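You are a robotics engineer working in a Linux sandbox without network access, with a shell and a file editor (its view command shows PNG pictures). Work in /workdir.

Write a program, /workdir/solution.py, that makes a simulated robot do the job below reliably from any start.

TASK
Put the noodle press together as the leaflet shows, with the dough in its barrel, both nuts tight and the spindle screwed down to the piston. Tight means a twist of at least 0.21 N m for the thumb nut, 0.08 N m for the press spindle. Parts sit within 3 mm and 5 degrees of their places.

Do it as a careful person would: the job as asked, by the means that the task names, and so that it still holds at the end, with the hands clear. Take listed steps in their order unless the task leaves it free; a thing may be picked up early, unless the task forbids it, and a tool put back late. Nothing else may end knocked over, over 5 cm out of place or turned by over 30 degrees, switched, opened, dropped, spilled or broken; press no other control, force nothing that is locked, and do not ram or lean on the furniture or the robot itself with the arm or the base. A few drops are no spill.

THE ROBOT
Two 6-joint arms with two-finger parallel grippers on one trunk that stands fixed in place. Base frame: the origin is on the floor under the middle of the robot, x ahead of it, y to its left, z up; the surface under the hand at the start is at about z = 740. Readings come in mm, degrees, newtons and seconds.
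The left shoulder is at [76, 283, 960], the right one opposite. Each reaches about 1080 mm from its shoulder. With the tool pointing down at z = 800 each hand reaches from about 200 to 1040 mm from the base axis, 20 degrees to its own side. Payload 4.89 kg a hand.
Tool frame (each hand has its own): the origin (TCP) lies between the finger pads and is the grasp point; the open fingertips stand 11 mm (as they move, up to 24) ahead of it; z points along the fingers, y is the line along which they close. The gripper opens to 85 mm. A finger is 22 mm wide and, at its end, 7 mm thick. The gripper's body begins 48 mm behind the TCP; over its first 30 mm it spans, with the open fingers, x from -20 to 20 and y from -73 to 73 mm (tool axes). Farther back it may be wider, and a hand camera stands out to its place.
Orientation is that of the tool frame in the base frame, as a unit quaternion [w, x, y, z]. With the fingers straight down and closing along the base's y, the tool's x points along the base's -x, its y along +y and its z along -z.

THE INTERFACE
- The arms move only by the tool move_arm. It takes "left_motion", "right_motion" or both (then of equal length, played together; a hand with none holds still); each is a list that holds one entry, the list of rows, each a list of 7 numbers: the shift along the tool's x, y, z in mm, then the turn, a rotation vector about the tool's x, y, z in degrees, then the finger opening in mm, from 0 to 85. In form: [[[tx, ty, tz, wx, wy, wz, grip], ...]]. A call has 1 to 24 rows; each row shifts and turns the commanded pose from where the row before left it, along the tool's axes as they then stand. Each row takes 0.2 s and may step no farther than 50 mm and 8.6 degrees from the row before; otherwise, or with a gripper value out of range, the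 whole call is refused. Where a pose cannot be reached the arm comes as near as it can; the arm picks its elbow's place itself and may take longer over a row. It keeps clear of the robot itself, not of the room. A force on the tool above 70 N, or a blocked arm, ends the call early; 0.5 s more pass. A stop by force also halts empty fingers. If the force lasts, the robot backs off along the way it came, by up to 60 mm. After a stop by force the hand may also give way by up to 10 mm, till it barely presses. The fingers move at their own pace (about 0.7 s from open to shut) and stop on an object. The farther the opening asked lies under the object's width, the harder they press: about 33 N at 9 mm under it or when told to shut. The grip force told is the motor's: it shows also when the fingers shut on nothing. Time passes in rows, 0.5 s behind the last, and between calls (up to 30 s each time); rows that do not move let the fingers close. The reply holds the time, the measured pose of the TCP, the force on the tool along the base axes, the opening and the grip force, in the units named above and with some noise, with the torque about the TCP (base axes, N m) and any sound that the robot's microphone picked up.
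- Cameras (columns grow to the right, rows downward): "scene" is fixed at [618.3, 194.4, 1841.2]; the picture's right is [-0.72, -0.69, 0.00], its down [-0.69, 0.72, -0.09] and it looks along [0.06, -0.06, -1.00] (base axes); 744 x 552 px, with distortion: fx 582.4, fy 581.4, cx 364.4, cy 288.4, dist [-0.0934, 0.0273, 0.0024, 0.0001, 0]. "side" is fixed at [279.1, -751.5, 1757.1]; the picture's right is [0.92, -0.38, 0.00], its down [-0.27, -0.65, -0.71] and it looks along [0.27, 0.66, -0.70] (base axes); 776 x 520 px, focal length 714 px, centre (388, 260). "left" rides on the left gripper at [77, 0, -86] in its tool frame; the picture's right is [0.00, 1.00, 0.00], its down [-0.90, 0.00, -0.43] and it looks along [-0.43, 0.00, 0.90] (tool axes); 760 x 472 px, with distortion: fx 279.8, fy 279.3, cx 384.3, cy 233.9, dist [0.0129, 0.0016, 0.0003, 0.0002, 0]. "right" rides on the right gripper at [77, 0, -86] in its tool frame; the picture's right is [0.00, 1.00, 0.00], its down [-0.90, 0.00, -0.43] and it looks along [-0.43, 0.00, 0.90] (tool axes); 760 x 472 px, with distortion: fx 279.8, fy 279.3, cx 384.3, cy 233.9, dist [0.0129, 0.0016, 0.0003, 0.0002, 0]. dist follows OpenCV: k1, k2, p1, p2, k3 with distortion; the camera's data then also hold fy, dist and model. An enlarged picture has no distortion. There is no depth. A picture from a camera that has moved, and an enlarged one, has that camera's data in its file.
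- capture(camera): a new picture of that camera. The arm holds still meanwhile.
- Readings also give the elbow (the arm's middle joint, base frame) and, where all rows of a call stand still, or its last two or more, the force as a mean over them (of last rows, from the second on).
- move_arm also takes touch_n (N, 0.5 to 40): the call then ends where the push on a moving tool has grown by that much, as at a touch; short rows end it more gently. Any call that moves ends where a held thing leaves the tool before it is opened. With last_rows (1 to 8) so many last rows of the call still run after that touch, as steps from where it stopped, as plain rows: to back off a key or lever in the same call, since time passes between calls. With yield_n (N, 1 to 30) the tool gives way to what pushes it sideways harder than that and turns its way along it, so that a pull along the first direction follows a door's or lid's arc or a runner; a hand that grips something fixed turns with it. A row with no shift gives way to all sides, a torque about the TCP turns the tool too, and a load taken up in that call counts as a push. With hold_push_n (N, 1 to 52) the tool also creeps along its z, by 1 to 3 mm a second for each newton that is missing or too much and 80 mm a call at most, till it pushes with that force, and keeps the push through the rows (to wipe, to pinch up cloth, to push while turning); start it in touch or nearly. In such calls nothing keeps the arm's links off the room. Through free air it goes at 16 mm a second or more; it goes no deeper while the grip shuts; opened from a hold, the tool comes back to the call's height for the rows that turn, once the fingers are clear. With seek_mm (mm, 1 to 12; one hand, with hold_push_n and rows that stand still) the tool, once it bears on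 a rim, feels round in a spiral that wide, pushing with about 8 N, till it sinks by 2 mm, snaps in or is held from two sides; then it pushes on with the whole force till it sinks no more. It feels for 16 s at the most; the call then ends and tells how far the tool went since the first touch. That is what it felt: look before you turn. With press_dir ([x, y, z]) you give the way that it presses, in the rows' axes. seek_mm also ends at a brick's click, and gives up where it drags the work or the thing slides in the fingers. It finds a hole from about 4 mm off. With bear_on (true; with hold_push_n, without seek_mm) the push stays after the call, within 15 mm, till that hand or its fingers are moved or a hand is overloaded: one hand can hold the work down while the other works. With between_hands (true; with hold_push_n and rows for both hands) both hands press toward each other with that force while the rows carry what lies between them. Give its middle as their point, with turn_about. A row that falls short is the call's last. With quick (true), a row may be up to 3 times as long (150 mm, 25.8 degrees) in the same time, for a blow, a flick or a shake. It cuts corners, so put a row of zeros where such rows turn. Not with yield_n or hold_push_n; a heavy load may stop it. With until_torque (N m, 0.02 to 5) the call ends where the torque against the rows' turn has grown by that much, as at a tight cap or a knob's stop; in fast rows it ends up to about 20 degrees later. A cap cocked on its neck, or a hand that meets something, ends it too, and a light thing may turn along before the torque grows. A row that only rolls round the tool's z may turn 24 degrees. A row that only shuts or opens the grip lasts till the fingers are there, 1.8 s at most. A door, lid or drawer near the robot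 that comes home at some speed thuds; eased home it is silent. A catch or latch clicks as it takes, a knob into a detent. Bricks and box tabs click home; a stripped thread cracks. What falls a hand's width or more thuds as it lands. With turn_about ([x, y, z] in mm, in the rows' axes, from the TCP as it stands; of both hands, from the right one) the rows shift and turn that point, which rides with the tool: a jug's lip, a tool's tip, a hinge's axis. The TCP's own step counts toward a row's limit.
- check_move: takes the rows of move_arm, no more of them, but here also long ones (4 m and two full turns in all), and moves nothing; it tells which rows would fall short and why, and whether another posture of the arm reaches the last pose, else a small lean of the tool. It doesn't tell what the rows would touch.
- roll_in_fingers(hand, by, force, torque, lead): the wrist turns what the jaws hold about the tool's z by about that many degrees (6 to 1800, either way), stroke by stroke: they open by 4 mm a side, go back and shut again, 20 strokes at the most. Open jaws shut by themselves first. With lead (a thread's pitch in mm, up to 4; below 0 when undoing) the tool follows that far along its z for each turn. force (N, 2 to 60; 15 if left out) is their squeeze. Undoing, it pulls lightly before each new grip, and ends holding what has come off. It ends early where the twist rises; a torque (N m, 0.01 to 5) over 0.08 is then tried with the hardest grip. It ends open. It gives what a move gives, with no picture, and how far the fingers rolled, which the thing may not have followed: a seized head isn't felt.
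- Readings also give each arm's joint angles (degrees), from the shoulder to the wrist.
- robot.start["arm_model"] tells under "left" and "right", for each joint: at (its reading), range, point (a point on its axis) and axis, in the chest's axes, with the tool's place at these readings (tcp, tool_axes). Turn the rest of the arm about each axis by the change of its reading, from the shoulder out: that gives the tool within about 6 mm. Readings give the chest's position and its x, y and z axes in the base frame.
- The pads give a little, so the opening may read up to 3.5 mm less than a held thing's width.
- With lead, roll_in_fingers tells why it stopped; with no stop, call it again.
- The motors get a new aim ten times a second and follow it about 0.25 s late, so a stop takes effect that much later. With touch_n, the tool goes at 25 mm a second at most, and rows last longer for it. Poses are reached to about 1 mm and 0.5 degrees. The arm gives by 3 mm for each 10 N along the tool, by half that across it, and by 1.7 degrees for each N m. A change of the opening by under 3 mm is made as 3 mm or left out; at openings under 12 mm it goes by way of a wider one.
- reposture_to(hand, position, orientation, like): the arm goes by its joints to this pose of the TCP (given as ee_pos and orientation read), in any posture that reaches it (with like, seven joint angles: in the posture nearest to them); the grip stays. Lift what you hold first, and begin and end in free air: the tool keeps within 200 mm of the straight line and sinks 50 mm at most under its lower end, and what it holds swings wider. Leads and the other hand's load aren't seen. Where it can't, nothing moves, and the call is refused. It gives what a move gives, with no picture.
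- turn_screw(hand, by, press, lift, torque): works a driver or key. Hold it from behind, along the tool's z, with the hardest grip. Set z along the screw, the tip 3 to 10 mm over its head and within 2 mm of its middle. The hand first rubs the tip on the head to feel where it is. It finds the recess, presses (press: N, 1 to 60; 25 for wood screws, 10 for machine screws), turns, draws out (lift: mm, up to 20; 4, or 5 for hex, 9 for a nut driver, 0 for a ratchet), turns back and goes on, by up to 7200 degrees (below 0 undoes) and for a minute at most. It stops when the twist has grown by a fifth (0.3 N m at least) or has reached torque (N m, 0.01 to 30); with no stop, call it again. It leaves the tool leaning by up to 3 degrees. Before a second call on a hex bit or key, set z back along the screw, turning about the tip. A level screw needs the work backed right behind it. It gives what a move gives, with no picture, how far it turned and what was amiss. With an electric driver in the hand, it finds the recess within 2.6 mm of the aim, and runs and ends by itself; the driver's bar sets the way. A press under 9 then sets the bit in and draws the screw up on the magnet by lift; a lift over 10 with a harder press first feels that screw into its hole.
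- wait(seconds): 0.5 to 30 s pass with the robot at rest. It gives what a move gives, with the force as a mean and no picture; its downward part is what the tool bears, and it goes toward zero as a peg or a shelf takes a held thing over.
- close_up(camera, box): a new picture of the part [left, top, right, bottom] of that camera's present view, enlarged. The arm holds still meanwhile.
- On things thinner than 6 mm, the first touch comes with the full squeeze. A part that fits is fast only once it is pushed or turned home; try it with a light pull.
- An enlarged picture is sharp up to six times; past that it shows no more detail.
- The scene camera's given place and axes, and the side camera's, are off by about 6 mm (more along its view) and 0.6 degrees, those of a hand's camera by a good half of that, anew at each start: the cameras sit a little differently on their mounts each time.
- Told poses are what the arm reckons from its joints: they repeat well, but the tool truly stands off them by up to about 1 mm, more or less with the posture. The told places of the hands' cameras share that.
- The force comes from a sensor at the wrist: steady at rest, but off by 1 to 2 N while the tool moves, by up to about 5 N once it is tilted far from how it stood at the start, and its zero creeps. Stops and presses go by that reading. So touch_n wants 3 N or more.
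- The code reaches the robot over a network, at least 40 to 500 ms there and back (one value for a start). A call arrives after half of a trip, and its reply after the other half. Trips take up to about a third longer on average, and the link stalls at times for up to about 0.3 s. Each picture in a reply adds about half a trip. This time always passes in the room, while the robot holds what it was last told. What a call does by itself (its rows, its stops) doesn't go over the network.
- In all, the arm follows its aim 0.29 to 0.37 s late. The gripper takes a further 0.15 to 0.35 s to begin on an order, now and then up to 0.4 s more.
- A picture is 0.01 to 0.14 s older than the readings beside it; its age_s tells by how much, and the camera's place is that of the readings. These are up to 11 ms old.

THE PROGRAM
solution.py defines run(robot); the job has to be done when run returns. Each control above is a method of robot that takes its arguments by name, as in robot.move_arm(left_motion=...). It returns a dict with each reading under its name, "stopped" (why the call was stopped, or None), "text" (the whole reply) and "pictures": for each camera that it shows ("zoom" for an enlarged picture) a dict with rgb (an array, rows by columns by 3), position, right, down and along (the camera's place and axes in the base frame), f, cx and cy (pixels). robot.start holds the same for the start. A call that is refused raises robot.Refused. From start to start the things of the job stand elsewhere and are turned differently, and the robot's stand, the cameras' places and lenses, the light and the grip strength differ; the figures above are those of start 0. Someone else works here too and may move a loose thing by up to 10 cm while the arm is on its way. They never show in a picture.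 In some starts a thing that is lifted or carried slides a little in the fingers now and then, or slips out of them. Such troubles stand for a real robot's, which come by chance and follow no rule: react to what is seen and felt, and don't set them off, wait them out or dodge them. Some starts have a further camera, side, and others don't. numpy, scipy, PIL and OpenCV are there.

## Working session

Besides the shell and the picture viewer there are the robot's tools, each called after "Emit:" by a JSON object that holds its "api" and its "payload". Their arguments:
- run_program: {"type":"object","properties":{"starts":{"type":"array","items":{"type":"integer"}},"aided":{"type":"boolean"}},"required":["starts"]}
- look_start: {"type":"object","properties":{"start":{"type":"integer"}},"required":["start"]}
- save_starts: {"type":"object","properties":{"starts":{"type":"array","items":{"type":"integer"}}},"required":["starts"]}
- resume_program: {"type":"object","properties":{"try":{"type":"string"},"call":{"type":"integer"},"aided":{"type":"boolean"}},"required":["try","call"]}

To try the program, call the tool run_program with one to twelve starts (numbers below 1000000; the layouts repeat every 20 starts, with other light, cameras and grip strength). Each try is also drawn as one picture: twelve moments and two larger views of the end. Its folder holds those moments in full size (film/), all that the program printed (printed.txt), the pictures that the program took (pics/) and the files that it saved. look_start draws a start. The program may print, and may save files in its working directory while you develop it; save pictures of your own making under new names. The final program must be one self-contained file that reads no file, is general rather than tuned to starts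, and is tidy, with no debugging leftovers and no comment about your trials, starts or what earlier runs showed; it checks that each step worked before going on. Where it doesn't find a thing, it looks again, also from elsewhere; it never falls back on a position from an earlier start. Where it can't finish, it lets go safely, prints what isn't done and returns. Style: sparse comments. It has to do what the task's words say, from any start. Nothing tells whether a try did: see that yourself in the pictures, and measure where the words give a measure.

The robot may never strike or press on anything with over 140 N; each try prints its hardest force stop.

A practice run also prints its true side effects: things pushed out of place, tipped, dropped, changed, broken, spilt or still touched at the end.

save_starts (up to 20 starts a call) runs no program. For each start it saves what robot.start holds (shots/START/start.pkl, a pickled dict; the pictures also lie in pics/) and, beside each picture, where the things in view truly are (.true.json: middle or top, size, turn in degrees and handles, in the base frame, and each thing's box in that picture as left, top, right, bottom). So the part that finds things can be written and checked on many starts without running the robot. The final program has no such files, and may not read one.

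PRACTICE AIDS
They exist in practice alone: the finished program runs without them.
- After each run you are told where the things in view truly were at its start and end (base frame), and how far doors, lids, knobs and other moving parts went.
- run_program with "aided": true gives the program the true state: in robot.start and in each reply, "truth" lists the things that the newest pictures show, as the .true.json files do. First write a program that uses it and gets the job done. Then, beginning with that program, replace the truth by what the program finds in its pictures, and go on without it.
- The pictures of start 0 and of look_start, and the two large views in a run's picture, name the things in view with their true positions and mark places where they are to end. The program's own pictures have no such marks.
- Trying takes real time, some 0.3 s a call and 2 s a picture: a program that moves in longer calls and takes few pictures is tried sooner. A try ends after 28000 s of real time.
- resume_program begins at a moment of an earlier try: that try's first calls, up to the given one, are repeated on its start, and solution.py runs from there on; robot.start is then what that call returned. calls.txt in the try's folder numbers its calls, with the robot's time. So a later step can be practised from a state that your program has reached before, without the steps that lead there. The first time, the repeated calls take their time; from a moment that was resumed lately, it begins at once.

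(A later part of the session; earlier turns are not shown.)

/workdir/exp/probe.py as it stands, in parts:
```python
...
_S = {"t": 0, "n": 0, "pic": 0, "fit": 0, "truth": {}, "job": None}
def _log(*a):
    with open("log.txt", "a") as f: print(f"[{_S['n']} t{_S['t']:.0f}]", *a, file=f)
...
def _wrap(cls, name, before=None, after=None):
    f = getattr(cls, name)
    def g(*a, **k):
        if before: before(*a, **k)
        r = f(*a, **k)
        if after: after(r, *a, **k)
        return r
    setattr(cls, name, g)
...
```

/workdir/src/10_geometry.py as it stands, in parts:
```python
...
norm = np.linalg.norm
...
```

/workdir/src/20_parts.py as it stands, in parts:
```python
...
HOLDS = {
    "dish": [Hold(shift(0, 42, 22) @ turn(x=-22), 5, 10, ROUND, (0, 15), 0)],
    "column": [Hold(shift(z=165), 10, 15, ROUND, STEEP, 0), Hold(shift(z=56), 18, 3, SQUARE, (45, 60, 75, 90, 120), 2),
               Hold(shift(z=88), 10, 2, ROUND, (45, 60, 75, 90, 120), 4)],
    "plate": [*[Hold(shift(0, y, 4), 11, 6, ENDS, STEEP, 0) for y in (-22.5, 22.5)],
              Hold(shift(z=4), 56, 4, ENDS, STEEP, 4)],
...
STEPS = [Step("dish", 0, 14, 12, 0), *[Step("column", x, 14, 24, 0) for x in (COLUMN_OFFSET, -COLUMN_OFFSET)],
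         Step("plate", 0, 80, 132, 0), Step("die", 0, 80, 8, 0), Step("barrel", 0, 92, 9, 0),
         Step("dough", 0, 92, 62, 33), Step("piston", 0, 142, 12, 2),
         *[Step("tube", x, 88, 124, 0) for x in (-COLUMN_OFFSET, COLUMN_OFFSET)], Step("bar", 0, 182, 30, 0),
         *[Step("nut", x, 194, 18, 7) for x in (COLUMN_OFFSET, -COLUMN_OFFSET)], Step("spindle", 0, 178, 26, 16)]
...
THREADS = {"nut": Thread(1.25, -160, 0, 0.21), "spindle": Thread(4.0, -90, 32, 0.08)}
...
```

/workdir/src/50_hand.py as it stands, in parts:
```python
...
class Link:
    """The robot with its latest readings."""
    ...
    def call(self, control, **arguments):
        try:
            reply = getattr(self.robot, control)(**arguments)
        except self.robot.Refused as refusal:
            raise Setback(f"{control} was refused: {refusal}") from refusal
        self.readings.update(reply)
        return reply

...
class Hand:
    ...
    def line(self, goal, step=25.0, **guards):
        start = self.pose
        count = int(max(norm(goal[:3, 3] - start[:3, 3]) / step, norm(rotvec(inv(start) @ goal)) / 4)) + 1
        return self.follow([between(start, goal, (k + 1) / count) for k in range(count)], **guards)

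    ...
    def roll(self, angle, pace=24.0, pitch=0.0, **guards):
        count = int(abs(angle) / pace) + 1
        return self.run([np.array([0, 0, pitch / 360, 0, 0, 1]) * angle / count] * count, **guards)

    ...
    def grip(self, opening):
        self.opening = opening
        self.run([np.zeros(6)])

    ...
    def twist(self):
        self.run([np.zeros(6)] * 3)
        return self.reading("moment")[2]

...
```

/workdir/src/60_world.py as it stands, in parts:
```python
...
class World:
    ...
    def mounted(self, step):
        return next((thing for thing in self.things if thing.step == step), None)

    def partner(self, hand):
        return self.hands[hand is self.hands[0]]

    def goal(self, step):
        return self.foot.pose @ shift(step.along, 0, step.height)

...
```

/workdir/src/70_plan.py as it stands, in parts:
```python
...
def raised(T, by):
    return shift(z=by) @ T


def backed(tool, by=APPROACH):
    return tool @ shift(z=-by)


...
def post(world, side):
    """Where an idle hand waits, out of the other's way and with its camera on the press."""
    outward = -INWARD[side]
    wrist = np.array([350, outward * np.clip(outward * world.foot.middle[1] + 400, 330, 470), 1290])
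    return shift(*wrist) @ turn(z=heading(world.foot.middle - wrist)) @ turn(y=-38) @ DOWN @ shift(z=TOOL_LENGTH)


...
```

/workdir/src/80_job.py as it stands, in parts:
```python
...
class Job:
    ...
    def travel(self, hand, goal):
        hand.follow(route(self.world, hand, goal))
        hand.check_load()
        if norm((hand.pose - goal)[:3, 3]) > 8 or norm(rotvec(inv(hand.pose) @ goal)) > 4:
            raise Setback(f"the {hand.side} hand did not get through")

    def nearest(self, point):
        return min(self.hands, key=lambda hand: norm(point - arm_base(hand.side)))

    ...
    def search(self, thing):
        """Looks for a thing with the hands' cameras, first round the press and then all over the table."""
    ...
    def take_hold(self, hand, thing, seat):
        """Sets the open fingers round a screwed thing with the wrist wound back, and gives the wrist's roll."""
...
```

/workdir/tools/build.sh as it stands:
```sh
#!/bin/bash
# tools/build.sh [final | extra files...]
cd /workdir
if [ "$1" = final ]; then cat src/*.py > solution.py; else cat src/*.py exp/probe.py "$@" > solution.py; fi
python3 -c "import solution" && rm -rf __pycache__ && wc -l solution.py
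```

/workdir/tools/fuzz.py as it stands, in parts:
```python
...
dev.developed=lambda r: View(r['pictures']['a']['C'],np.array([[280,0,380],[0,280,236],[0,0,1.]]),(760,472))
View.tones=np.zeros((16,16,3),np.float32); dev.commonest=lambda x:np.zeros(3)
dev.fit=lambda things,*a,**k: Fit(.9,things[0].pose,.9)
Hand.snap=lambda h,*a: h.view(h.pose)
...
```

```bash
cd /workdir && python3 - <<'EOF'
s=open('tools/fuzz.py').read()
old="dev.fit=lambda"
if 'View.tones' not in s:
    s=s.replace(old,"View.tones=np.zeros((16,16,3),np.float32); dev.commonest=lambda x:np.zeros(3)\n"+old,1)
open('tools/fuzz.py','w').write(s)
EOF
(OMP_NUM_THREADS=1 nohup python3 tools/fuzz.py plain 0 20 > /tmp/fuzz_plain.txt 2>&1 &) ; sleep 60; cat /tmp/fuzz_plain.txt | cut -c1-200; cmp <(cat src/*.py exp/probe.py) solution.py && echo same
```

```text
plain 0 31s
same
```

Emit:
{"api": "run_program", "payload": {"starts": [42,43,44,47]}}

```text
start 42: the program ran to its end; ended at 1249 s after 640 calls; force stops 0; side effects: none; picture: runs/023_start42/film.png
truly, at the start (base frame, mm): steel dish middle [567.0, -116.0, 755.0], turned -160.0 degrees; column middle [790.0, 450.0, 847.0], turned -90.0 degrees; spacer tube middle [663.0, -80.0, 787.0], turned -87.0 degrees; column middle [790.0, 395.0, 847.0], turned -90.0 degrees; spacer tube middle [827.0, -228.0, 787.0], turned -118.0 degrees; cradle plate middle [541.0, 331.0, 760.0], turned -94.0 degrees; bridge bar middle [817.0, 175.0, 751.0], turned 88.0 degrees; brass die middle [825.0, -78.0, 750.0], turned 170.0 degrees; barrel middle [553.0, 148.0, 771.0], turned -88.0 degrees; dough roll middle [621.0, -258.0, 769.0], turned -120.0 degrees; piston middle [746.0, -161.0, 758.0], turned 91.0 degrees; thumb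 nut middle [736.0, -32.0, 748.0], turned 144.0 degrees; thumb nut middle [522.0, -262.0, 748.0], turned -91.0 degrees; press spindle middle [655.0, 519.0, 754.0], turned 119.0 degrees; column holder middle [790.0, 380.0, 759.0], turned -90.0 degrees; plate rest middle [584.0, 328.0, 748.0], turned -94.0 degrees
truly, at the end (base frame, mm): steel dish middle [709.0, 111.0, 769.0], turned -119.0 degrees; column middle [710.0, 44.0, 853.0], turned -92.0 degrees; spacer tube middle [710.0, 44.0, 875.0], turned -120.0 degrees; column middle [710.0, 176.0, 853.0], turned -92.0 degrees; spacer tube middle [711.0, 176.0, 875.0], turned 165.0 degrees; cradle plate middle [711.0, 110.0, 824.0], turned -90.0 degrees; bridge bar middle [710.0, 110.0, 933.0], turned 90.0 degrees; brass die middle [710.0, 109.0, 830.0], turned -145.0 degrees; barrel middle [710.0, 110.0, 863.0], turned -60.0 degrees; dough roll middle [712.0, 109.0, 857.0], turned 177.0 degrees; piston middle [710.0, 109.0, 900.0], turned 32.0 degrees; thumb nut middle [710.0, 176.0, 942.0], turned 144.0 degrees; thumb nut middle [710.0, 44.0, 942.0], turned -40.0 degrees; press spindle middle [710.0, 110.0, 964.0], turned 180.0 degrees
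The noodle press is put together.

start 43: the program ran to its end; ended at 1188 s after 661 calls; force stops 0; side effects: none; picture: runs/023_start43/film.png
truly, at the start (base frame, mm): steel dish middle [736.0, -51.0, 755.0], turned -78.0 degrees; column middle [767.0, 462.0, 847.0], turned -90.0 degrees; spacer tube middle [624.0, -124.0, 787.0], turned -93.0 degrees; column middle [767.0, 407.0, 847.0], turned -90.0 degrees; spacer tube middle [817.0, -151.0, 787.0], turned -99.0 degrees; cradle plate middle [491.0, 424.0, 760.0], turned -88.0 degrees; bridge bar middle [584.0, 428.0, 767.0], turned -88.0 degrees; brass die middle [892.0, -175.0, 750.0], turned -93.0 degrees; barrel middle [479.0, -176.0, 771.0], turned -101.0 degrees; dough roll middle [634.0, -232.0, 769.0], turned -61.0 degrees; piston middle [788.0, 99.0, 758.0], turned -136.0 degrees; thumb nut middle [624.0, 18.0, 748.0], turned 179.0 degrees; thumb nut middle [748.0, -199.0, 748.0], turned 88.0 degrees; press spindle middle [647.0, 594.0, 754.0], turned -108.0 degrees; plate rest middle [534.0, 426.0, 748.0], turned -88.0 degrees; saucer middle [634.0, -232.0, 746.0], turned -61.0 degrees
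truly, at the end (base frame, mm): steel dish middle [660.0, 161.0, 769.0], turned -35.0 degrees; column middle [660.0, 94.0, 853.0], turned -92.0 degrees; spacer tube middle [660.0, 94.0, 875.0], turned -32.0 degrees; column middle [660.0, 226.0, 853.0], turned -92.0 degrees; spacer tube middle [660.0, 226.0, 875.0], turned -171.0 degrees; cradle plate middle [660.0, 160.0, 824.0], turned -90.0 degrees; bridge bar middle [660.0, 160.0, 933.0], turned -90.0 degrees; brass die middle [661.0, 160.0, 830.0], turned -169.0 degrees; barrel middle [660.0, 160.0, 863.0], turned -146.0 degrees; dough roll middle [659.0, 161.0, 857.0], turned 13.0 degrees; piston middle [660.0, 160.0, 900.0], turned -107.0 degrees; thumb nut middle [660.0, 226.0, 942.0], turned -179.0 degrees; thumb nut middle [660.0, 94.0, 942.0], turned -7.0 degrees; press spindle middle [660.0, 160.0, 964.0], turned 59.0 degrees
The noodle press is put together.

start 44: the program ran to its end; ended at 1124 s after 630 calls; force stops 0; side effects: none; picture: runs/023_start44/film.png
truly, at the start (base frame, mm): steel dish middle [380.0, -340.0, 755.0], turned -6.0 degrees; column middle [668.0, 443.0, 847.0], turned -104.0 degrees; spacer tube middle [646.0, -209.0, 787.0], turned -101.0 degrees; column middle [655.0, 390.0, 847.0], turned -104.0 degrees; spacer tube middle [691.0, -316.0, 787.0], turned -50.0 degrees; cradle plate middle [423.0, 260.0, 760.0], turned -60.0 degrees; bridge bar middle [504.0, 306.0, 767.0], turned -60.0 degrees; brass die middle [373.0, -39.0, 750.0], turned 26.0 degrees; barrel middle [513.0, -142.0, 771.0], turned -52.0 degrees; dough roll middle [530.0, -333.0, 769.0], turned -94.0 degrees; piston middle [535.0, -224.0, 758.0], turned 5.0 degrees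; thumb nut middle [660.0, -42.0, 748.0], turned -45.0 degrees; thumb nut middle [436.0, -242.0, 748.0], turned 103.0 degrees; press spindle middle [699.0, 179.0, 754.0], turned 89.0 degrees; plate rest middle [460.0, 281.0, 748.0], turned -60.0 degrees; column holder middle [651.0, 375.0, 759.0], turned -104.0 degrees
truly, at the end (base frame, mm): steel dish middle [560.0, 60.0, 769.0], turned 65.0 degrees; column middle [560.0, -6.0, 853.0], turned -92.0 degrees; spacer tube middle [560.0, -6.0, 875.0], turned -160.0 degrees; column middle [560.0, 126.0, 853.0], turned -92.0 degrees; spacer tube middle [560.0, 126.0, 875.0], turned -138.0 degrees; cradle plate middle [560.0, 60.0, 824.0], turned -90.0 degrees; bridge bar middle [560.0, 61.0, 933.0], turned -91.0 degrees; brass die middle [560.0, 60.0, 830.0], turned 72.0 degrees; barrel middle [560.0, 60.0, 863.0], turned -96.0 degrees; dough roll middle [559.0, 61.0, 857.0], turned -15.0 degrees; piston middle [560.0, 60.0, 900.0], turned 65.0 degrees; thumb nut middle [560.0, 126.0, 942.0], turned 4.0 degrees; thumb nut middle [560.0, -6.0, 942.0], turned 149.0 degrees; press spindle middle [560.0, 61.0, 964.0], turned 77.0 degrees; plate rest middle [460.0, 282.0, 748.0], turned -61.0 degrees; saucer middle [530.0, -333.0, 746.0], turned -94.0 degrees
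The noodle press is put together.

start 47: the program ran to its end; ended at 1475 s after 641 calls; force stops 0; side effects: none; picture: runs/023_start47/film.png
truly, at the start (base frame, mm): steel dish middle [499.0, 179.0, 755.0], turned 114.0 degrees; column middle [728.0, 471.0, 847.0], turned -77.0 degrees; spacer tube middle [823.0, -110.0, 787.0], turned -69.0 degrees; column middle [740.0, 417.0, 847.0], turned -77.0 degrees; spacer tube middle [741.0, -183.0, 787.0], turned -90.0 degrees; cradle plate middle [521.0, 460.0, 760.0], turned -92.0 degrees; bridge bar middle [592.0, 553.0, 761.0], turned -98.0 degrees; brass die middle [603.0, 2.0, 750.0], turned 15.0 degrees; barrel middle [539.0, -239.0, 771.0], turned 37.0 degrees; dough roll middle [646.0, -213.0, 769.0], turned -86.0 degrees; piston middle [560.0, -163.0, 758.0], turned 153.0 degrees; thumb nut middle [708.0, -78.0, 748.0], turned 47.0 degrees; thumb nut middle [680.0, -333.0, 748.0], turned -23.0 degrees; press spindle middle [765.0, 608.0, 754.0], turned -50.0 degrees; saucer middle [646.0, -213.0, 746.0], turned -86.0 degrees; plate rest middle [564.0, 458.0, 748.0], turned -92.0 degrees
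truly, at the end (base frame, mm): steel dish middle [661.0, 160.0, 769.0], turned 145.0 degrees; column middle [660.0, 94.0, 853.0], turned -92.0 degrees; spacer tube middle [660.0, 94.0, 875.0], turned -11.0 degrees; column middle [660.0, 226.0, 853.0], turned -92.0 degrees; spacer tube middle [660.0, 226.0, 875.0], turned -164.0 degrees; cradle plate middle [660.0, 160.0, 824.0], turned -90.0 degrees; bridge bar middle [660.0, 160.0, 933.0], turned -90.0 degrees; brass die middle [660.0, 160.0, 830.0], turned 45.0 degrees; barrel middle [660.0, 160.0, 863.0], turned -22.0 degrees; dough roll middle [660.0, 160.0, 857.0], turned -29.0 degrees; piston middle [660.0, 159.0, 900.0], turned -133.0 degrees; thumb nut middle [660.0, 226.0, 942.0], turned -47.0 degrees; thumb nut middle [660.0, 94.0, 942.0], turned 41.0 degrees; press spindle middle [660.0, 160.0, 964.0], turned 58.0 degrees
The noodle press is put together.
```

```bash
cd /workdir; cat /tmp/fuzz_plain.txt | cut -c1-160 | tr '\n' ';'; echo; ls runs/023_start42; cat > tools/twists.py <<'EOF'
import sys,re,glob
for a in sys.argv[1:]:
    d=sorted(glob.glob(f'/workdir/runs/*_start{a}'))[-1]; out=[]; 
    for l in open(d+'/log.txt'):
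        if 'STEP nut' in l or 'STEP spindle' in l: out.append('| '+l.split()[3])
        if 'twist' in l and ' mv ' in l: out.append(re.search(r'Mz (\S+)',l).group(1))
    print(a,*out)
EOF
python3 tools/twists.py 42 43 44 47 50 53 40 41 | cut -c1-420
```

```text
plain 0 31s;plain 1 30s;plain 2 32s;plain 3 49s;plain 4 35s;plain 5 35s;plain 6 36s;plain 7 34s;plain 8 35s;plain 9 32s;plain 10 36s;plain 11 33s;plain 12 38s;plain 13 36s;plain 14 35s;plain 15 36s;plain 16 33s;plain 17 38s;plain 18 32s;plain 19 35s;
calls.txt
film
film.png
fits.pkl
log.txt
pics
pictures.pkl
printed.txt
solution.py
42 | nut -0.03 0.14 0.2 0.21 0.24 0.26 0.29 | nut -0.01 0.09 0.1 0.13 0.17 0.2 0.16 0.15 0.14 0.1 0.05 0.22 0.23 0.27 0.31 | spindle -0.01 0.1 0.1 0.13 0.14 0.12 0.23
43 | nut 0.01 0.07 0.11 0.14 0.16 0.2 0.2 0.21 0.21 0.18 0.15 0.1 0.25 0.25 0.29 0.31 0.39 | nut -0.02 0.08 0.01 0.07 0.05 0.14 0.15 0.17 0.19 0.17 0.14 0.12 0.17 0.22 0.19 0.23 0.37 | spindle 0.02 0.1 0.12 0.14 0.12 0.16 0.24
44 | nut -0.01 0.09 0.11 0.13 0.16 0.17 0.19 0.24 0.29 0.29 0.34 | nut 0.0 0.13 0.12 0.11 0.13 0.2 0.26 0.22 0.27 0.3 0.22 0.31 | spindle -0.02 0.11 0.12 0.14 0.2
47 | nut -0.01 0.07 0.09 0.1 0.18 0.14 0.12 0.12 0.16 0.19 0.2 0.21 0.26 0.31 | nut 0.0 0.11 0.11 0.12 0.13 0.19 0.21 0.23 0.3 0.32 | spindle 0.0 0.09 0.12 0.13 0.14 0.28
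50 | nut 0.0 0.07 0.08 0.09 0.11 0.11 0.16 0.18 0.18 0.24 0.28 0.29 0.38 | nut | nut 0.05 0.1 0.12 0.13 0.15 0.22 0.16 0.24 0.27 0.23 0.28 0.35 0.34 0.44 | spindle 0.02 0.12 0.13 0.12 0.13 0.39
53 | nut 0.0 0.07 0.09 0.11 0.14 0.09 0.14 0.16 0.18 0.21 0.22 0.25 0.3 0.32 | nut 0.01 0.05 0.05 0.09 0.15 0.26 0.3 0.3 0.44 | spindle 0.03 0.15 0.15 0.16 0.24
40 | nut 0.02 0.06 0.06 0.06 0.08 0.09 0.12 0.13 0.22 0.2 0.22 0.25 0.31 0.31 0.31 0.27 0.24 0.01 0.36 | nut 0.02 0.11 0.07 0.15 0.14 0.23 0.23 0.24 0.26 0.22 0.25 0.14 0.26 0.32 0.31 0.36 | spindle 0.02 0.13 0.16 0.14 0.3
41 | nut 0.01 0.11 0.12 0.13 0.13 0.17 0.18 0.21 0.26 0.33 | nut | nut 0.0 0.1 0.15 0.11 0.15 0.23 0.18 0.27 0.29 0.39 | spindle 0.01 0.13 0.16 0.15 0.17 0.22
```

```bash
cd /workdir && for d in runs/01[6-9]_* runs/02*; do [ -f $d/log.txt ] && grep -H -B0 "left the tool\|SETBACK it slipped\|shifted" $d/log.txt | sed 's/runs\///; s/\/log.txt//' | cut -c1-190; done | grep -v "^017" | head -30; grep -h "thud\|sound" runs/02*/log.txt | cut -c1-200 | head
```

```text
016_start24:[177 t322]    mv r pick>feel>line 9 {'touch_n': 12} [512.0, -142.0, 841.0] F [0.9, 0.4, 0.0] Mz -0.03 w 34.0 1.4 STOP stopped in row 9 (right hand): the held thing left the tool;
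016_start24:[177 t322] SETBACK it slipped out of the fingers
--
016_start24:[362 t645]    mv r advance>insert>travel 19  [655.7, -33.7, 973.6] F [0.9, 0.3, 0.0] Mz -0.02 w 18.5 1.4 STOP stopped in row 9 (right hand): the held thing left the tool; the com
--
016_start24:[362 t645] SETBACK it slipped out of the fingers
016_start38:[234 t493]    mv r pick>feel>line 9 {'touch_n': 12} [487.6, -227.7, 803.9] F [-0.5, 0.2, 0.4] Mz 0.0 w 29.1 3.7 STOP stopped in row 1 (right hand): the held thing left the tool; 
--
016_start38:[265 t551]    mv r fetch>pick>grip 1  [487.7, -227.2, 801.6] F [0.1, 0.1, 0.7] Mz 0.0 w 30.8 0.9 STOP stopped in row 1 (right hand): the held thing left the tool; the commanded p
--
--
021_start49:[280 t560]    mv r pick>clasp>grip 1  [732.2, -411.5, 800.6] F [0.6, 0.5, 0.4] Mz 0.02 w 31.6 0.0 STOP stopped in row 1 (right hand): the held thing left the tool; the commanded 
--
021_start49:[334 t653]    mv r insert>guide>travel 21  [674.6, -206.7, 1018.6] F [0.6, -0.5, 0.2] Mz -0.01 w 0.0 20.5 STOP stopped in row 10 (right hand): the held thing left the tool; the c
--
021_start49:[334 t653] SETBACK it slipped out of the fingers
--
021_start49:[699 t1426]    mv l insert>guide>travel 24  [931.9, 362.1, 899.8] F [-1.6, -0.5, -0.2] Mz 0.02 w 0.0 21.8 STOP stopped in row 4 (left hand): the held thing left the tool; the com
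021_start49:[699 t1426] SETBACK it slipped out of the fingers
022_start53:[221 t398]    mv r pick>clasp>grip 1  [560.0, -359.8, 800.3] F [0.5, 0.6, 0.5] Mz 0.02 w 34.0 1.5 STOP stopped in row 1 (right hand): the held thing left the tool; the commanded 
[334 t653]    txt heard: thud
```

```bash
cd /workdir && cat src/40_vision.py
```

```text
# ---------------------------------------------------------------- pictures

def smooth(image, sigma):
    if sigma < 4:
        return cv2.GaussianBlur(image, (0, 0), sigma)
    return cv2.pyrUp(smooth(cv2.pyrDown(image), 0.47 * sigma), dstsize=image.shape[1::-1])


def sample(image, uv):
    return cv2.remap(image, uv.astype(np.float32), None, cv2.INTER_LINEAR)


def tones(rgb):
    """Redness, blueness and brightness, all as logarithms."""
    log = np.log(smooth(rgb.astype(np.float32), 1.2) + 6)
    return cv2.transform(log, np.array([[1, -1, 0], [0, -1, 1], [1 / 3, 1 / 3, 1 / 3]]))


def commonest(samples):
    tone = np.median(samples, axis=0)
    for reach in (0.2, 0.1, 0.06):
        miss = norm(samples[:, :2] - tone[:2], axis=1)
        tone = np.median(samples[miss <= max(reach, miss.min())], axis=0)
    return tone


# Redness and blueness against the table with their tolerances, and whether the paint is bright or dark.
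PAINT_TONES = {"table": (0, 0, 0.09, 0.09, 0), "red": (1.0, -0.23, 0.45, 0.25, 0), "brass": (0.45, -1.15, 0.3, 0.5, 0),
               "wood": (0.39, -0.49, 0.1, 0.12, 0), "green": (-0.12, -0.41, 0.15, 0.17, 0),
               "dough": (0.27, -0.39, 0.1, 0.1, 1), "light": (0.19, -0.2, 0.11, 0.11, 1),
               "black": (0.16, -0.15, 0.1, 0.1, -1), "steel": (0.17, -0.17, 0.12, 0.12, 1)}


def likeness(tone, paint):
    red, blue, red_range, blue_range, bright = PAINT_TONES[paint]
    miss = ((tone[..., 0] - red) / red_range) ** 2 + ((tone[..., 1] - blue) / blue_range) ** 2
    return np.clip(1 + 2.2 * bright * (tone[..., 2] - 0.15), 0, 1) / (1 + miss ** 3)


def edge_field(rgb):
    """Thin edges as vectors at twice the angle of their normal, longer for clearer ones."""
    image = np.sqrt(smooth(rgb.astype(np.float32), 1.1) + 6) * 100
    dx, dy = cv2.Sobel(image, -1, 1, 0), cv2.Sobel(image, -1, 0, 1)
    field = np.dstack([(dx * dx - dy * dy).sum(2), 2 * (dx * dy).sum(2)])
    strength = np.hypot(field[..., 0], field[..., 1])
    faint = 10 * np.percentile(strength[strength > 0][::7], 40) + 80 ** 2
    thin = cv2.Canny(dx.astype(np.int16), dy.astype(np.int16), 10, 10, L2gradient=True) > 0
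    return field * (thin / (strength + np.float32(faint)))[..., None]


class View:
    """A pinhole camera. One that rides on a hand knows the tool's pose and opening, for the fingers hide things."""

    def __init__(self, pose, lens, size, gripper=None):
        self.pose, self.lens, self.size, self.gripper = pose, lens, np.array(size), gripper

    def project(self, X):
        local = apply(inv(self.pose), X) @ self.lens.T
        return local[..., :2] / np.maximum(local[..., 2:], 1)

    def scale(self, point):
        return self.lens[0, 0] / max(apply(inv(self.pose), point)[2], 30)

    def shows(self, X, others=()):
        uv, eye = self.project(X), self.pose[:3, 3]
        shown = (uv > 2).all(1) & (uv < self.size - 3).all(1)
        if self.gripper:
            tool, opening = self.gripper
            local, ray = apply(inv(tool), X)[:, None], unit((eye - X) @ tool[:3, :3])[:, None]
            for mirror in ([1, 1, 1], [1, -1, 1]):
                first, last = box_span(*(c[:-1] for c in gripper_boxes(opening)), local * mirror, ray * mirror)
                shown &= (last < first).all(1)
        for other in others:
            back = inv(other.pose)
            shown[shown] = ~other.shape.hides(apply(back, X[shown]), apply(back, eye))
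        return shown

    def template(self, things, step, others=()):
        """The edges and the skin of these things that should be in sight."""
        eye, edges, skins = self.pose[:3, 3], [], []
        for thing in things:
            near, rest = apply(inv(thing.pose), eye), [t for t in (*things, *others) if t is not thing]
            outline, skin = (moved(thing.pose, rows)
                             for rows in (thing.shape.outline(near, step), thing.shape.face(near, 90)))
            # Steel that mirrors the table has no colour of its own.
            ray = unit(eye - skin[:, :3])
            skyward = 2 * (ray * skin[:, 3:6]).sum(1) * skin[:, 5] > ray[:, 2]
            skin = skin[skyward | (skin[:, 6] != PAINTS.index("steel"))]
            edges.append(outline[self.shows(outline[:, :3], rest)])
            skins.append(skin[self.shows(skin[:, :3], rest)])
        return np.vstack(edges).astype(np.float32), np.vstack(skins).astype(np.float32)


class Picture(View):
    def __init__(self, rgb, pose, lens, gripper=None):
        super().__init__(pose, lens, rgb.shape[1::-1], gripper)
        self.rgb, self.tones, self.table_tone = rgb, tones(rgb), None
        self.layers, self.explained, self.backdrop = {}, {}, np.empty((0, 3))

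    def layer(self, name, blur=0.0):
        """The edge field or the likeness to a paint, blurred by about so many pixels."""
        blur = blur and 2 ** (round(2 * np.log2(max(blur, 1.0))) / 2)
        if (name, blur) not in self.layers:
            if not blur:
                image = edge_field(self.rgb) if name == "edges" else likeness(self.tones - self.table_tone, name)
            else:
                image = smooth(self.layer(name), blur)
                if name == "edges":
                    image /= np.maximum(np.hypot(image[..., :1], image[..., 1:]), 0.4 / blur)
            self.layers[name, blur] = image
        return self.layers[name, blur]

    def cover(self, points, radius):
        mask, points = np.zeros(self.rgb.shape[:2], np.uint8), points[self.shows(points)]
        if len(points):
            u, v = self.project(points).round().astype(int).T
            mask[v, u] = 1
            mask = cv2.dilate(mask, np.ones([2 * int(radius * self.scale(points.mean(0))) + 1] * 2))
        return mask

    def discount(self, things):
        """Keeps the paint of known things, and of the backdrop, from counting for another one."""
        self.explained = dict.fromkeys(PAINTS, self.cover(self.backdrop, 9))
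        for thing in things:
            mask, paints = self.cover(thing.points, 2.5), {solid.paint for solid in thing.shape.solids}
            for paint in paints | ({"light", "steel"} if paints & {"light", "steel"} else set()):
                self.explained[paint] = mask | self.explained[paint]

    def rate(self, template, poses, blur):
        """How well edges and paints agree when the template is seen at these poses; blur is in mm."""
        edges, skin = template
        if len(edges) < 8:
            return np.zeros((2, len(poses)))
        blur *= self.lens[0, 0] / max(apply(poses[0], edges[:, :3].mean(0))[2], 30)
        poses = (self.lens @ poses[:, :3]).astype(np.float32)

        def seen(rows):
            X = poses[..., :3] @ rows[:, :3].T + poses[..., 3:]
            return (X[:, :2] / np.maximum(X[:, 2:], 1)).transpose(0, 2, 1)

        uv, along = seen(edges), poses[..., :3] @ edges[:, 3:6].T
        tx, ty = along[:, 0] - uv[..., 0] * along[:, 2], along[:, 1] - uv[..., 1] * along[:, 2]
        field, length = sample(self.layer("edges", blur), uv), np.sqrt(tx * tx + ty * ty + 1e-9)
        outline = ((field[..., 0] * (ty * ty - tx * tx) - field[..., 1] * 2 * tx * ty) / length).sum(1) / length.sum(1)
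        colour = outline.copy()
        for index in set(skin[:, 6]):
            paint, uv = PAINTS[int(index)], seen(skin[skin[:, 6] == index])
            fresh = 1 - 0.9 * sample(self.explained[paint], uv) if paint in self.explained else 1
            colour += (sample(self.layer(paint, blur), uv) * fresh).sum(1)
        return np.array([outline, colour / (len(skin) + 1)])


def developed(reply):
    shot, = reply["pictures"].values()
    lens = np.array([[shot["f"], 0, shot["cx"]], [0, shot.get("fy", shot["f"]), shot["cy"]], [0, 0, 1]])
    rgb = np.asarray(shot["rgb"], np.uint8)
    if shot.get("dist") is not None:
        rgb = cv2.undistort(rgb, lens, np.array(shot["dist"], float))
    pose = shift(*shot["position"])
    pose[:3, :3] = Rotation.from_matrix(np.array([shot["right"], shot["down"], shot["along"]]).T).as_matrix()
    return Picture(rgb, pose, lens)


# ---------------------------------------------------------------- fitting shapes to pictures

def nudges(steps):
    T = np.tile(np.eye(4), (len(steps), 1, 1))
    T[:, :3, :3] = Rotation.from_rotvec(steps[:, 3:], degrees=True).as_matrix()
    T[:, :3, 3] = steps[:, :3]
    return T


def climb(stage, size, coarsest, finest, rounds=4, crowd=160):
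    """Maximises by sampling, from coarse to fine. stage(x, blur) gives the function to raise near x."""
    x, scatter = np.zeros(size), np.eye(size)
    weights = np.log(crowd // 10 + 0.5) - np.log(np.arange(crowd // 10) + 1)
    weights /= weights.sum()
    for blur in np.geomspace(coarsest, finest, int(np.log2(coarsest / finest) + 2)):
        worth = stage(x, blur)
        for _ in range(rounds):
            steps = DICE.standard_normal((crowd, size)) @ np.linalg.cholesky(scatter).T
            best = steps[np.argsort(0.003 * ((x + steps) ** 2).sum(1) - worth(x + steps))[:len(weights)]]
            x = x + weights @ best
            scatter = 0.35 * scatter + 0.65 * (best.T * weights) @ best
    return x


Fit = namedtuple("Fit", "score pose worst")


def fittest(fits):
    return max(fits, key=lambda found: found.score)


def fit(things, pictures, leeway, others=(), axes=np.eye(4), finest=0.25):
    """Moves the things as one to agree with the pictures, and gives the pose of the first.

    leeway tells how far they may be off along and about the axes.
    """
    pivot, leeway, size = at(axes, things[0].middle), np.array(leeway, float), things[0].shape.radius
    free = np.diag(leeway)[leeway > 0]

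    def moves(x):
        return pivot @ nudges(x @ free) @ inv(pivot)

    def judge(x, blur):
        move = moves(x[None])[0]
        ghosts = [Thing(thing.kind, move @ thing.pose) for thing in things]
        templates = [p.template(ghosts, round(max(size / 25, blur, 1)), others) for p in pictures]
        shares = np.array([len(edges) + 1e-6 for edges, _ in templates])
        return shares / shares.sum(), lambda x: np.array(
            [p.rate(t, inv(p.pose) @ moves(x) @ inv(move), blur) for p, t in zip(pictures, templates)])

    def stage(x, blur):
        shares, rate = judge(x, blur)
        return lambda x: np.einsum("p,k,pkn->n", shares, [1, min(blur / 2, 1)], rate(x))

    coarsest = max(leeway[:3].max() / 2, np.radians(leeway[3:].max()) * size * 0.3, 2 * finest)
    x = climb(stage, len(free), coarsest, finest, rounds=len(free))
    shares, rate = judge(x, 0.6)
    scores = np.sqrt(rate(x[None])[..., 0].clip(0).prod(1))
    return Fit(shares @ scores, moves(x[None])[0] @ things[0].pose, scores[shares > 0.4 * shares.max()].min())


def refit(thing, pictures, leeway, others, axes=np.eye(4)):
    rough = fit([thing], pictures, leeway, others, axes, finest=0.6)
    return fit([Thing(thing.kind, rough.pose)], pictures, np.minimum(leeway, 1), others, axes)


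def separation(thing, others):
    """The gap to the nearest of the others, below zero where they overlap."""
    return min((a.shape.distance(apply(inv(a.pose), b.points[::3])).min()
                for other in others if norm(other.middle - thing.middle) < thing.shape.radius + other.shape.radius
                for a, b in ((thing, other), (other, thing))), default=FAR)


def resting(kind, attitude, spot):
    """The pose in that attitude with the middle over the spot and the lowest point at its height."""
    T = at(attitude, 0) @ shift(*-SHAPES[kind].middle)
    return shift(*spot) @ shift(z=-apply(T, SHAPES[kind].points)[:, 2].min()) @ T


def guesses(kind, attitude, picture, spots, step):
    """Batches of poses near the spots with a rough rating for each."""
    shape, scale = SHAPES[kind], picture.scale(np.median(spots, axis=0))
    spots = np.unique(np.c_[np.round(spots[:, :2] / step) * step, spots[:, 2]], axis=0)
    uv = picture.project(spots + Thing(kind, resting(kind, attitude, np.zeros(3))).middle)
    u, v = uv.clip(0, picture.size - 1).astype(int).T
    for paint in {solid.paint for solid in shape.solids}:
        fresh = picture.layer(paint) * (1 - picture.explained[paint])
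        uv[cv2.blur(fresh, [int(2 * min(shape.radius, 28) * scale) + 1] * 2)[v, u] > 0.06, 0] = np.nan
    spots = spots[np.isnan(uv[:, 0])]
    cells = np.unique((spots[:, :2] * 5 * scale / picture.lens[0, 0]).round(), axis=0, return_inverse=True)[1]
    period = SPIN.get(kind, 0) if abs(attitude[2, 2]) > 0.999 else 360
    for cell, yaw in itertools.product(set(cells), spread(0, period, np.degrees(1.6 * step / shape.radius))):
        near = spots[cells == cell]
        ghost = Thing(kind, resting(kind, turn(z=yaw) @ attitude, near.mean(0)))
        moves = nudges(np.c_[near - near.mean(0), 0 * near])
        template = picture.template([ghost], 1.5 * step)
        yield moves @ ghost.pose, picture.rate(template, inv(picture.pose) @ moves, step / 2).clip(0).prod(0)


def sightings(kind, attitudes, picture, spots, others, count=4):
    """The best fits of a kind of thing that rests near one of the spots, on the table or on the others."""
    shape = SHAPES[kind]
    step = round(max(4, min(shape.radius / 11, np.median(shape.high - shape.low) / 3)))
    leeway = np.array([step / 2, step / 2, 0, 0, 0, 5])
    picture.discount(others)
    batches = [batch for attitude in attitudes if len(spots)
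               for batch in guesses(kind, attitude, picture, spots, step)]
    fits = []
    if batches:
        poses, ratings = map(np.concatenate, zip(*batches))
        middles, least = poses[:, :3, :3] @ shape.middle + poses[:, :3, 3], max(0.02, 0.4 * ratings.max())
        axis = poses[:, :3, 2]
        while len(fits) < count and ratings.max() > least:
            k = ratings.argmax()
            ratings[(norm(middles - middles[k], axis=1) < max(15, shape.radius / 3)) & (axis @ axis[k] > 0.8)] = 0
            ghost, rise = Thing(kind, fit([Thing(kind, poses[k])], [picture], leeway, finest=1.0).pose), 0
            while rise < 220 and separation(ghost, others) < -2:
                ghost.place(shift(*2 * unit(picture.pose[:3, 3] - ghost.middle)) @ ghost.pose)
                rise += 2
            found = fit([ghost], [picture], leeway / 2, others, finest=0.6)
            trust = (1 if rise < 22 else 0.85) * picture.shows(ghost.points[::9]).mean()
            fits.append(found._replace(score=found.score * trust))
    picture.explained = {}
    return sorted(fits, key=lambda found: -found.score)
```

```bash
cd /workdir && cat > exp/inject.py <<'EOF'


# ---- practice only: let things fall while they are carried
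_rng = None; _todo = set()
_call2 = Link.call
def _c2(self, control, **k):
    global _rng
    j = _S["job"]
    if control == "move_arm" and j:
        side = "left" if "left_motion" in k else "right"; hand = j.hands[[h.side for h in j.hands].index(side)]
        fr = [f.name for f in _tb.extract_stack()]
        if _rng is None:
            _rng = np.random.default_rng(int(abs(hand.wide.lens[0, 0]) * 1000) + int(hand.wide.rgb.sum()))
            _todo.update(_rng.choice(DROP_KINDS, DROP_COUNT, replace=False)); _log("NOTE drops", *_todo)
        if hand.load and "guide" in fr and "travel" in fr and hand.load.thing.kind in _todo:
            _todo.discard(hand.load.thing.kind)
            rows = [list(r) for r in k[side + "_motion"][0]]; n = int(_rng.integers(0, max(1, len(rows) - 6)))
            for r in rows[n:]: r[6] = min(85., hand.load.width + 22.)
            r = _call2(self, control, **{side + "_motion": [rows[:n + 3]]})
            _log("NOTE INJECT", hand.load.thing.kind, "row", n, "of", len(rows), r[side + "_ee_pos"])
            r = _call2(self, control, **{side + "_motion": [[[0, 0, 0, 0, 0, 0, float(hand.opening)]]]})
            r["stopped"] = self.readings["stopped"] = "the held thing left the tool"
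            return r
    return _call2(self, control, **k)
Link.call = _c2
DROP_KINDS, DROP_COUNT = ["dish", "column", "plate", "die", "barrel", "dough", "piston", "tube", "bar", "nut", "spindle"], 4
EOF
cat > exp/endcheck.py <<'EOF'


# ---- practice only: at which twist do the screwed things move on at the end?
def _endcheck(j):
    w = j.world
    for t in [t for t in w.things if t.step and t.kind in THREADS]:
        if not w.mounted(STEPS[-1]): return
        hand, hold = j.nearest(t.middle), HOLDS[t.kind][-1]
        def angle():
            w.link.call("capture", camera=w.partner(hand).side); a = list(_S["truth"])
            w.link.call("capture", camera=hand.side); a += list(_S["truth"])
            a = [u for u in a if t.kind in u["name"] and norm((np.array(u["centre"]) - t.middle)[:2]) < 10]
            return [v for k, v in a[0].items() if "turn" in k or "yaw" in k] if a else None
        hand.grip(hold.width + 14)
        j.take_hold(hand, t, raised(w.goal(t.step), 2)); out = [(round(hand.twist(), 2), angle())]
        hand.grip(0)
        for _ in range(9):
            hand.roll(2, pitch=0); out.append((round(hand.twist(), 2), angle()))
            if out[-1][0] > .45: break
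        _log("ENDCHECK", t.kind, *[f"{m}:{a}" for m, a in out])
        hand.grip(hold.width + 14); hand.line(backed(hand.pose), 15.0); j.travel(hand, post(w, hand.side))
_wrap(Job, "finish", _endcheck)
EOF
python3 -c "
import json,glob
f=glob.glob('shots/*/pics/*scene*.true.json')[0]; d=json.load(open(f)); print(str(d)[:400])"; tools/build.sh exp/inject.py exp/endcheck.py; (OMP_NUM_THREADS=1 nohup python3 tools/fuzz.py moved 20 45 > /tmp/fuzz_moved.txt 2>&1 &)
```

```text
{'time_s': 0.0, 'things': [{'name': 'steel dish', 'centre': [736.0, -51.0, 755.0], 'size': [92.0, 90.0, 29.0], 'yaw': -78.0, 'tilt': 0, 'foot_top_z': [740.0, 769.0], 'box': [257, 267, 298, 306]}, {'name': 'column', 'centre': [767.0, 462.0, 847.0], 'size': [18.0, 18.0, 198.0], 'yaw': -90.0, 'tilt': 0, 'foot_top_z': [748.0, 946.0], 'box': [414, 469, 430, 482]}, {'name': 'spacer tube', 'centre': [624
1927 solution.py
```

Emit:
{"api": "run_program", "payload": {"starts": [54,56,59,66], "aided": true}}

```text
start 54: the program ran to its end; ended at 1031 s after 585 calls; force stops 0; side effects: none; picture: runs/024_start54/film.png
truly, at the start (base frame, mm): steel dish middle [440.0, 138.0, 755.0], turned -85.0 degrees; column middle [713.0, 475.0, 847.0], turned -78.0 degrees; spacer tube middle [756.0, -198.0, 787.0], turned -65.0 degrees; column middle [725.0, 421.0, 847.0], turned -78.0 degrees; spacer tube middle [722.0, -250.0, 787.0], turned -100.0 degrees; cradle plate middle [451.0, 330.0, 760.0], turned -99.0 degrees; bridge bar middle [543.0, 316.0, 767.0], turned -99.0 degrees; brass die middle [742.0, 33.0, 750.0], turned -82.0 degrees; barrel middle [651.0, -54.0, 771.0], turned -95.0 degrees; dough roll middle [593.0, -306.0, 769.0], turned -115.0 degrees; piston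 middle [489.0, -120.0, 758.0], turned -23.0 degrees; thumb nut middle [588.0, -37.0, 748.0], turned 176.0 degrees; thumb nut middle [675.0, -192.0, 748.0], turned 149.0 degrees; press spindle middle [764.0, 223.0, 754.0], turned 121.0 degrees; plate rest middle [494.0, 324.0, 748.0], turned -99.0 degrees; column holder middle [728.0, 406.0, 759.0], turned -78.0 degrees
truly, at the end (base frame, mm): steel dish middle [610.0, 109.0, 769.0], turned -53.0 degrees; column middle [610.0, 44.0, 853.0], turned 0.0 degrees; spacer tube middle [756.0, -198.0, 787.0], turned -65.0 degrees; column middle [610.0, 176.0, 853.0], turned -90.0 degrees; spacer tube middle [722.0, -250.0, 787.0], turned -100.0 degrees; cradle plate middle [610.0, 110.0, 825.0], turned -90.0 degrees; bridge bar middle [543.0, 316.0, 767.0], turned -99.0 degrees; brass die middle [430.0, 74.0, 751.0], turned -95.0 degrees; barrel middle [594.0, 109.0, 848.0], turned -83.0 degrees; dough roll middle [593.0, -306.0, 769.0], turned -115.0 degrees; piston middle [489.0, -120.0, 758.0], turned -23.0 degrees; thumb nut middle [588.0, -37.0, 748.0], turned 176.0 degrees; thumb nut middle [675.0, -192.0, 748.0], turned 149.0 degrees; press spindle middle [764.0, 223.0, 754.0], turned 121.0 degrees; plate rest middle [494.0, 324.0, 748.0], turned -99.0 degrees
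dish: it is not to be seen in its place
barrel: it is not to be seen in its place
barrel: it does not sit right
barrel: it does not sit right
barrel: it does not sit right
barrel: it does not sit right
barrel: it does not sit right
barrel: it does not sit right
barrel: it does not sit right
barrel: it is not to be seen in its place
barrel: the barrel is not where it was
Not done: barrel, dough, piston, tube, tube, bar, nut, nut, spindle

start 56: the program crashed; ended at 2067 s after 1072 calls; force stops 0; side effects: np screw is still touched; picture: runs/024_start56/film.png
truly, at the start (base frame, mm): steel dish middle [570.0, -451.0, 755.0], turned -142.0 degrees; column middle [835.0, 387.0, 847.0], turned -90.0 degrees; spacer tube middle [781.0, -178.0, 787.0], turned -55.0 degrees; column middle [835.0, 332.0, 847.0], turned -90.0 degrees; spacer tube middle [767.0, -283.0, 787.0], turned -97.0 degrees; cradle plate middle [640.0, 354.0, 760.0], turned -110.0 degrees; bridge bar middle [727.0, 322.0, 767.0], turned -110.0 degrees; brass die middle [589.0, -36.0, 750.0], turned 161.0 degrees; barrel middle [530.0, -245.0, 771.0], turned -76.0 degrees; dough roll middle [673.0, -299.0, 769.0], turned -93.0 degrees; piston middle [488.0, -79.0, 758.0], turned 8.0 degrees; thumb nut middle [923.0, -316.0, 748.0], turned 27.0 degrees; thumb nut middle [883.0, -165.0, 748.0], turned 60.0 degrees; press spindle middle [846.0, 68.0, 754.0], turned 91.0 degrees; saucer middle [673.0, -299.0, 746.0], turned -93.0 degrees; plate rest middle [680.0, 339.0, 748.0], turned -110.0 degrees
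truly, at the end (base frame, mm): steel dish middle [710.0, 10.0, 769.0], turned -145.0 degrees; column middle [709.0, -56.0, 853.0], turned -2.0 degrees; spacer tube middle [709.0, -56.0, 875.0], turned -9.0 degrees; column middle [710.0, 76.0, 853.0], turned -92.0 degrees; spacer tube middle [709.0, 77.0, 875.0], turned -25.0 degrees; cradle plate middle [709.0, 11.0, 824.0], turned -90.0 degrees; bridge bar middle [709.0, 11.0, 933.0], turned -90.0 degrees; brass die middle [710.0, 11.0, 830.0], turned -167.0 degrees; barrel middle [710.0, 11.0, 863.0], turned -12.0 degrees; dough roll middle [712.0, 11.0, 857.0], turned -134.0 degrees; piston middle [709.0, 10.0, 900.0], turned 53.0 degrees; thumb nut middle [709.0, -56.0, 942.0], turned -69.0 degrees; thumb nut middle [709.0, 76.0, 942.0], turned 96.0 degrees; press spindle middle [709.0, 11.0, 964.0], turned -176.0 degrees; press foot middle [710.0, 10.0, 759.0], turned -90.0 degrees; saucer middle [673.0, -299.0, 746.0], turned -93.0 degrees
dish: it is not to be seen in its place
column: it slipped out of the fingers
plate: it slipped out of the fingers
barrel: it slipped out of the fingers
barrel: it slipped out of the fingers
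dough: it slipped out of the fingers
dough: it slipped out of the fingers
dough: it slipped out of the fingers
dough: it is not to be seen in its place
Traceback (most recent call last):
  File "solution.py", line 1799, in run
    job.finish()
    ~~~~~~~~~~^^
  File "solution.py", line 1852, in g
    if before: before(*a, **k)
               ~~~~~~^^^^^^^^^
  File "solution.py", line 1920, in _endcheck
    j.take_hold(hand, t, raised(w.goal(t.step), 2)); out = [(round(hand.twist(), 2), angle())]
    ~~~~~~~~~~~^^^^^^^^^^^^^^^^^^^^^^^^^^^^^^^^^^^^
  File "solution.py", line 1747, in take_hold
    raise Setback("the fingers met something")
<run_path>.Setback: the fingers met something

start 59: the program ran to its end; ended at 1951 s after 976 calls; force stops 1, the hardest at 70 N; side effects: none; picture: runs/024_start59/film.png
truly, at the start (base frame, mm): steel dish middle [466.0, 3.0, 755.0], turned 139.0 degrees; column middle [692.0, 444.0, 847.0], turned -104.0 degrees; spacer tube middle [777.0, -117.0, 787.0], turned -66.0 degrees; column middle [679.0, 390.0, 847.0], turned -104.0 degrees; spacer tube middle [724.0, -187.0, 787.0], turned -62.0 degrees; cradle plate middle [482.0, 380.0, 760.0], turned -90.0 degrees; bridge bar middle [422.0, 372.0, 751.0], turned -91.0 degrees; brass die middle [495.0, -118.0, 750.0], turned 6.0 degrees; barrel middle [751.0, 161.0, 771.0], turned -132.0 degrees; dough roll middle [471.0, -280.0, 769.0], turned -99.0 degrees; piston middle [641.0, -54.0, 758.0], turned 178.0 degrees; thumb nut middle [405.0, -136.0, 748.0], turned 133.0 degrees; thumb nut middle [576.0, -54.0, 748.0], turned 19.0 degrees; press spindle middle [463.0, 214.0, 754.0], turned 76.0 degrees; column holder middle [675.0, 376.0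, 759.0], turned -104.0 degrees; plate rest middle [525.0, 380.0, 748.0], turned -90.0 degrees
truly, at the end (base frame, mm): steel dish middle [609.0, 109.0, 769.0], turned 165.0 degrees; column middle [610.0, 44.0, 853.0], turned -90.0 degrees; spacer tube middle [610.0, 45.0, 875.0], turned -9.0 degrees; column middle [610.0, 176.0, 853.0], turned -90.0 degrees; spacer tube middle [611.0, 176.0, 875.0], turned 13.0 degrees; cradle plate middle [611.0, 109.0, 824.0], turned -90.0 degrees; bridge bar middle [434.0, 640.0, 751.0], turned -114.0 degrees; brass die middle [611.0, 109.0, 830.0], turned -40.0 degrees; barrel middle [610.0, 109.0, 863.0], turned -103.0 degrees; dough roll middle [611.0, 108.0, 857.0], turned 145.0 degrees; piston middle [611.0, 109.0, 900.0], turned 55.0 degrees; thumb nut middle [405.0, -136.0, 748.0], turned 133.0 degrees; thumb nut middle [576.0, -54.0, 748.0], turned 19.0 degrees; press spindle middle [463.0, 214.0, 754.0], turned 76.0 degrees; saucer middle [471.0, -280.0, 746.0], turned -99.0 degrees; plate rest middle [525.0, 380.0, 748.0], turned -90.0 degrees
dough: it slipped out of the fingers
dough: it is not to be seen in its place
piston: it slipped out of the fingers
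bar: it slipped out of the fingers
bar: no grip leads to its place
bar: no grip leads to its place
bar: no grip leads to its place
bar: the fingers cannot get at it
bar: no grip leads to its place
bar: no grip leads to its place
bar: no grip leads to its place
bar: the fingers cannot get at it
bar: no grip leads to its place
Not done: bar, nut, nut, spindle

start 66: the program crashed; ended at 1891 s after 1016 calls; force stops 0; side effects: np screw is still touched; picture: runs/024_start66/film.png
truly, at the start (base frame, mm): steel dish middle [572.0, -72.0, 755.0], turned 62.0 degrees; column middle [828.0, 412.0, 847.0], turned -89.0 degrees; spacer tube middle [801.0, -165.0, 787.0], turned -123.0 degrees; column middle [829.0, 357.0, 847.0], turned -89.0 degrees; spacer tube middle [878.0, -316.0, 787.0], turned -69.0 degrees; cradle plate middle [567.0, 307.0, 760.0], turned -63.0 degrees; bridge bar middle [630.0, 400.0, 766.0], turned 93.0 degrees; brass die middle [831.0, 50.0, 750.0], turned 18.0 degrees; barrel middle [726.0, -89.0, 771.0], turned -4.0 degrees; dough roll middle [696.0, -210.0, 769.0], turned -106.0 degrees; piston middle [580.0, 161.0, 758.0], turned -142.0 degrees; thumb nut middle [525.0, -228.0, 748.0], turned -22.0 degrees; thumb nut middle [789.0, -245.0, 748.0], turned 117.0 degrees; press spindle middle [913.0, 379.0, 754.0], turned 104.0 degrees; column holder middle [829.0, 342.0, 759.0], turned -89.0 degrees; plate rest middle [605.0, 327.0, 748.0], turned -63.0 degrees
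truly, at the end (base frame, mm): steel dish middle [708.0, 60.0, 769.0], turned 90.0 degrees; column middle [711.0, 126.0, 853.0], turned -92.0 degrees; spacer tube middle [711.0, -6.0, 875.0], turned -81.0 degrees; column middle [711.0, -6.0, 853.0], turned 88.0 degrees; spacer tube middle [712.0, 126.0, 875.0], turned -124.0 degrees; cradle plate middle [710.0, 60.0, 824.0], turned -90.0 degrees; bridge bar middle [712.0, 60.0, 933.0], turned 90.0 degrees; brass die middle [710.0, 60.0, 831.0], turned -72.0 degrees; barrel middle [711.0, 60.0, 863.0], turned -5.0 degrees; dough roll middle [711.0, 60.0, 857.0], turned -45.0 degrees; piston middle [712.0, 59.0, 900.0], turned -98.0 degrees; thumb nut middle [713.0, -6.0, 942.0], turned 28.0 degrees; thumb nut middle [713.0, 126.0, 942.0], turned -133.0 degrees; press spindle middle [713.0, 60.0, 965.0], turned 180.0 degrees; press foot middle [710.0, 60.0, 759.0], turned -90.0 degrees; leaflet middle [991.0, 82.0, 873.0], turned -91.0 degrees
column: it is not to be seen in its place
column: it slipped out of the fingers
column: it slipped out of the fingers
column: it slipped out of the fingers
die: it is not to be seen in its place
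tube: it slipped out of the fingers
nut: it slipped out of the fingers
nut: it does not go in
Traceback (most recent call last):
  File "solution.py", line 1799, in run
    job.finish()
    ~~~~~~~~~~^^
  File "solution.py", line 1852, in g
    if before: before(*a, **k)
               ~~~~~~^^^^^^^^^
  File "solution.py", line 1920, in _endcheck
    j.take_hold(hand, t, raised(w.goal(t.step), 2)); out = [(round(hand.twist(), 2), angle())]
    ~~~~~~~~~~~^^^^^^^^^^^^^^^^^^^^^^^^^^^^^^^^^^^^
  File "solution.py", line 1747, in take_hold
    raise Setback("the fingers met something")
<run_path>.Setback: the fingers met something
```

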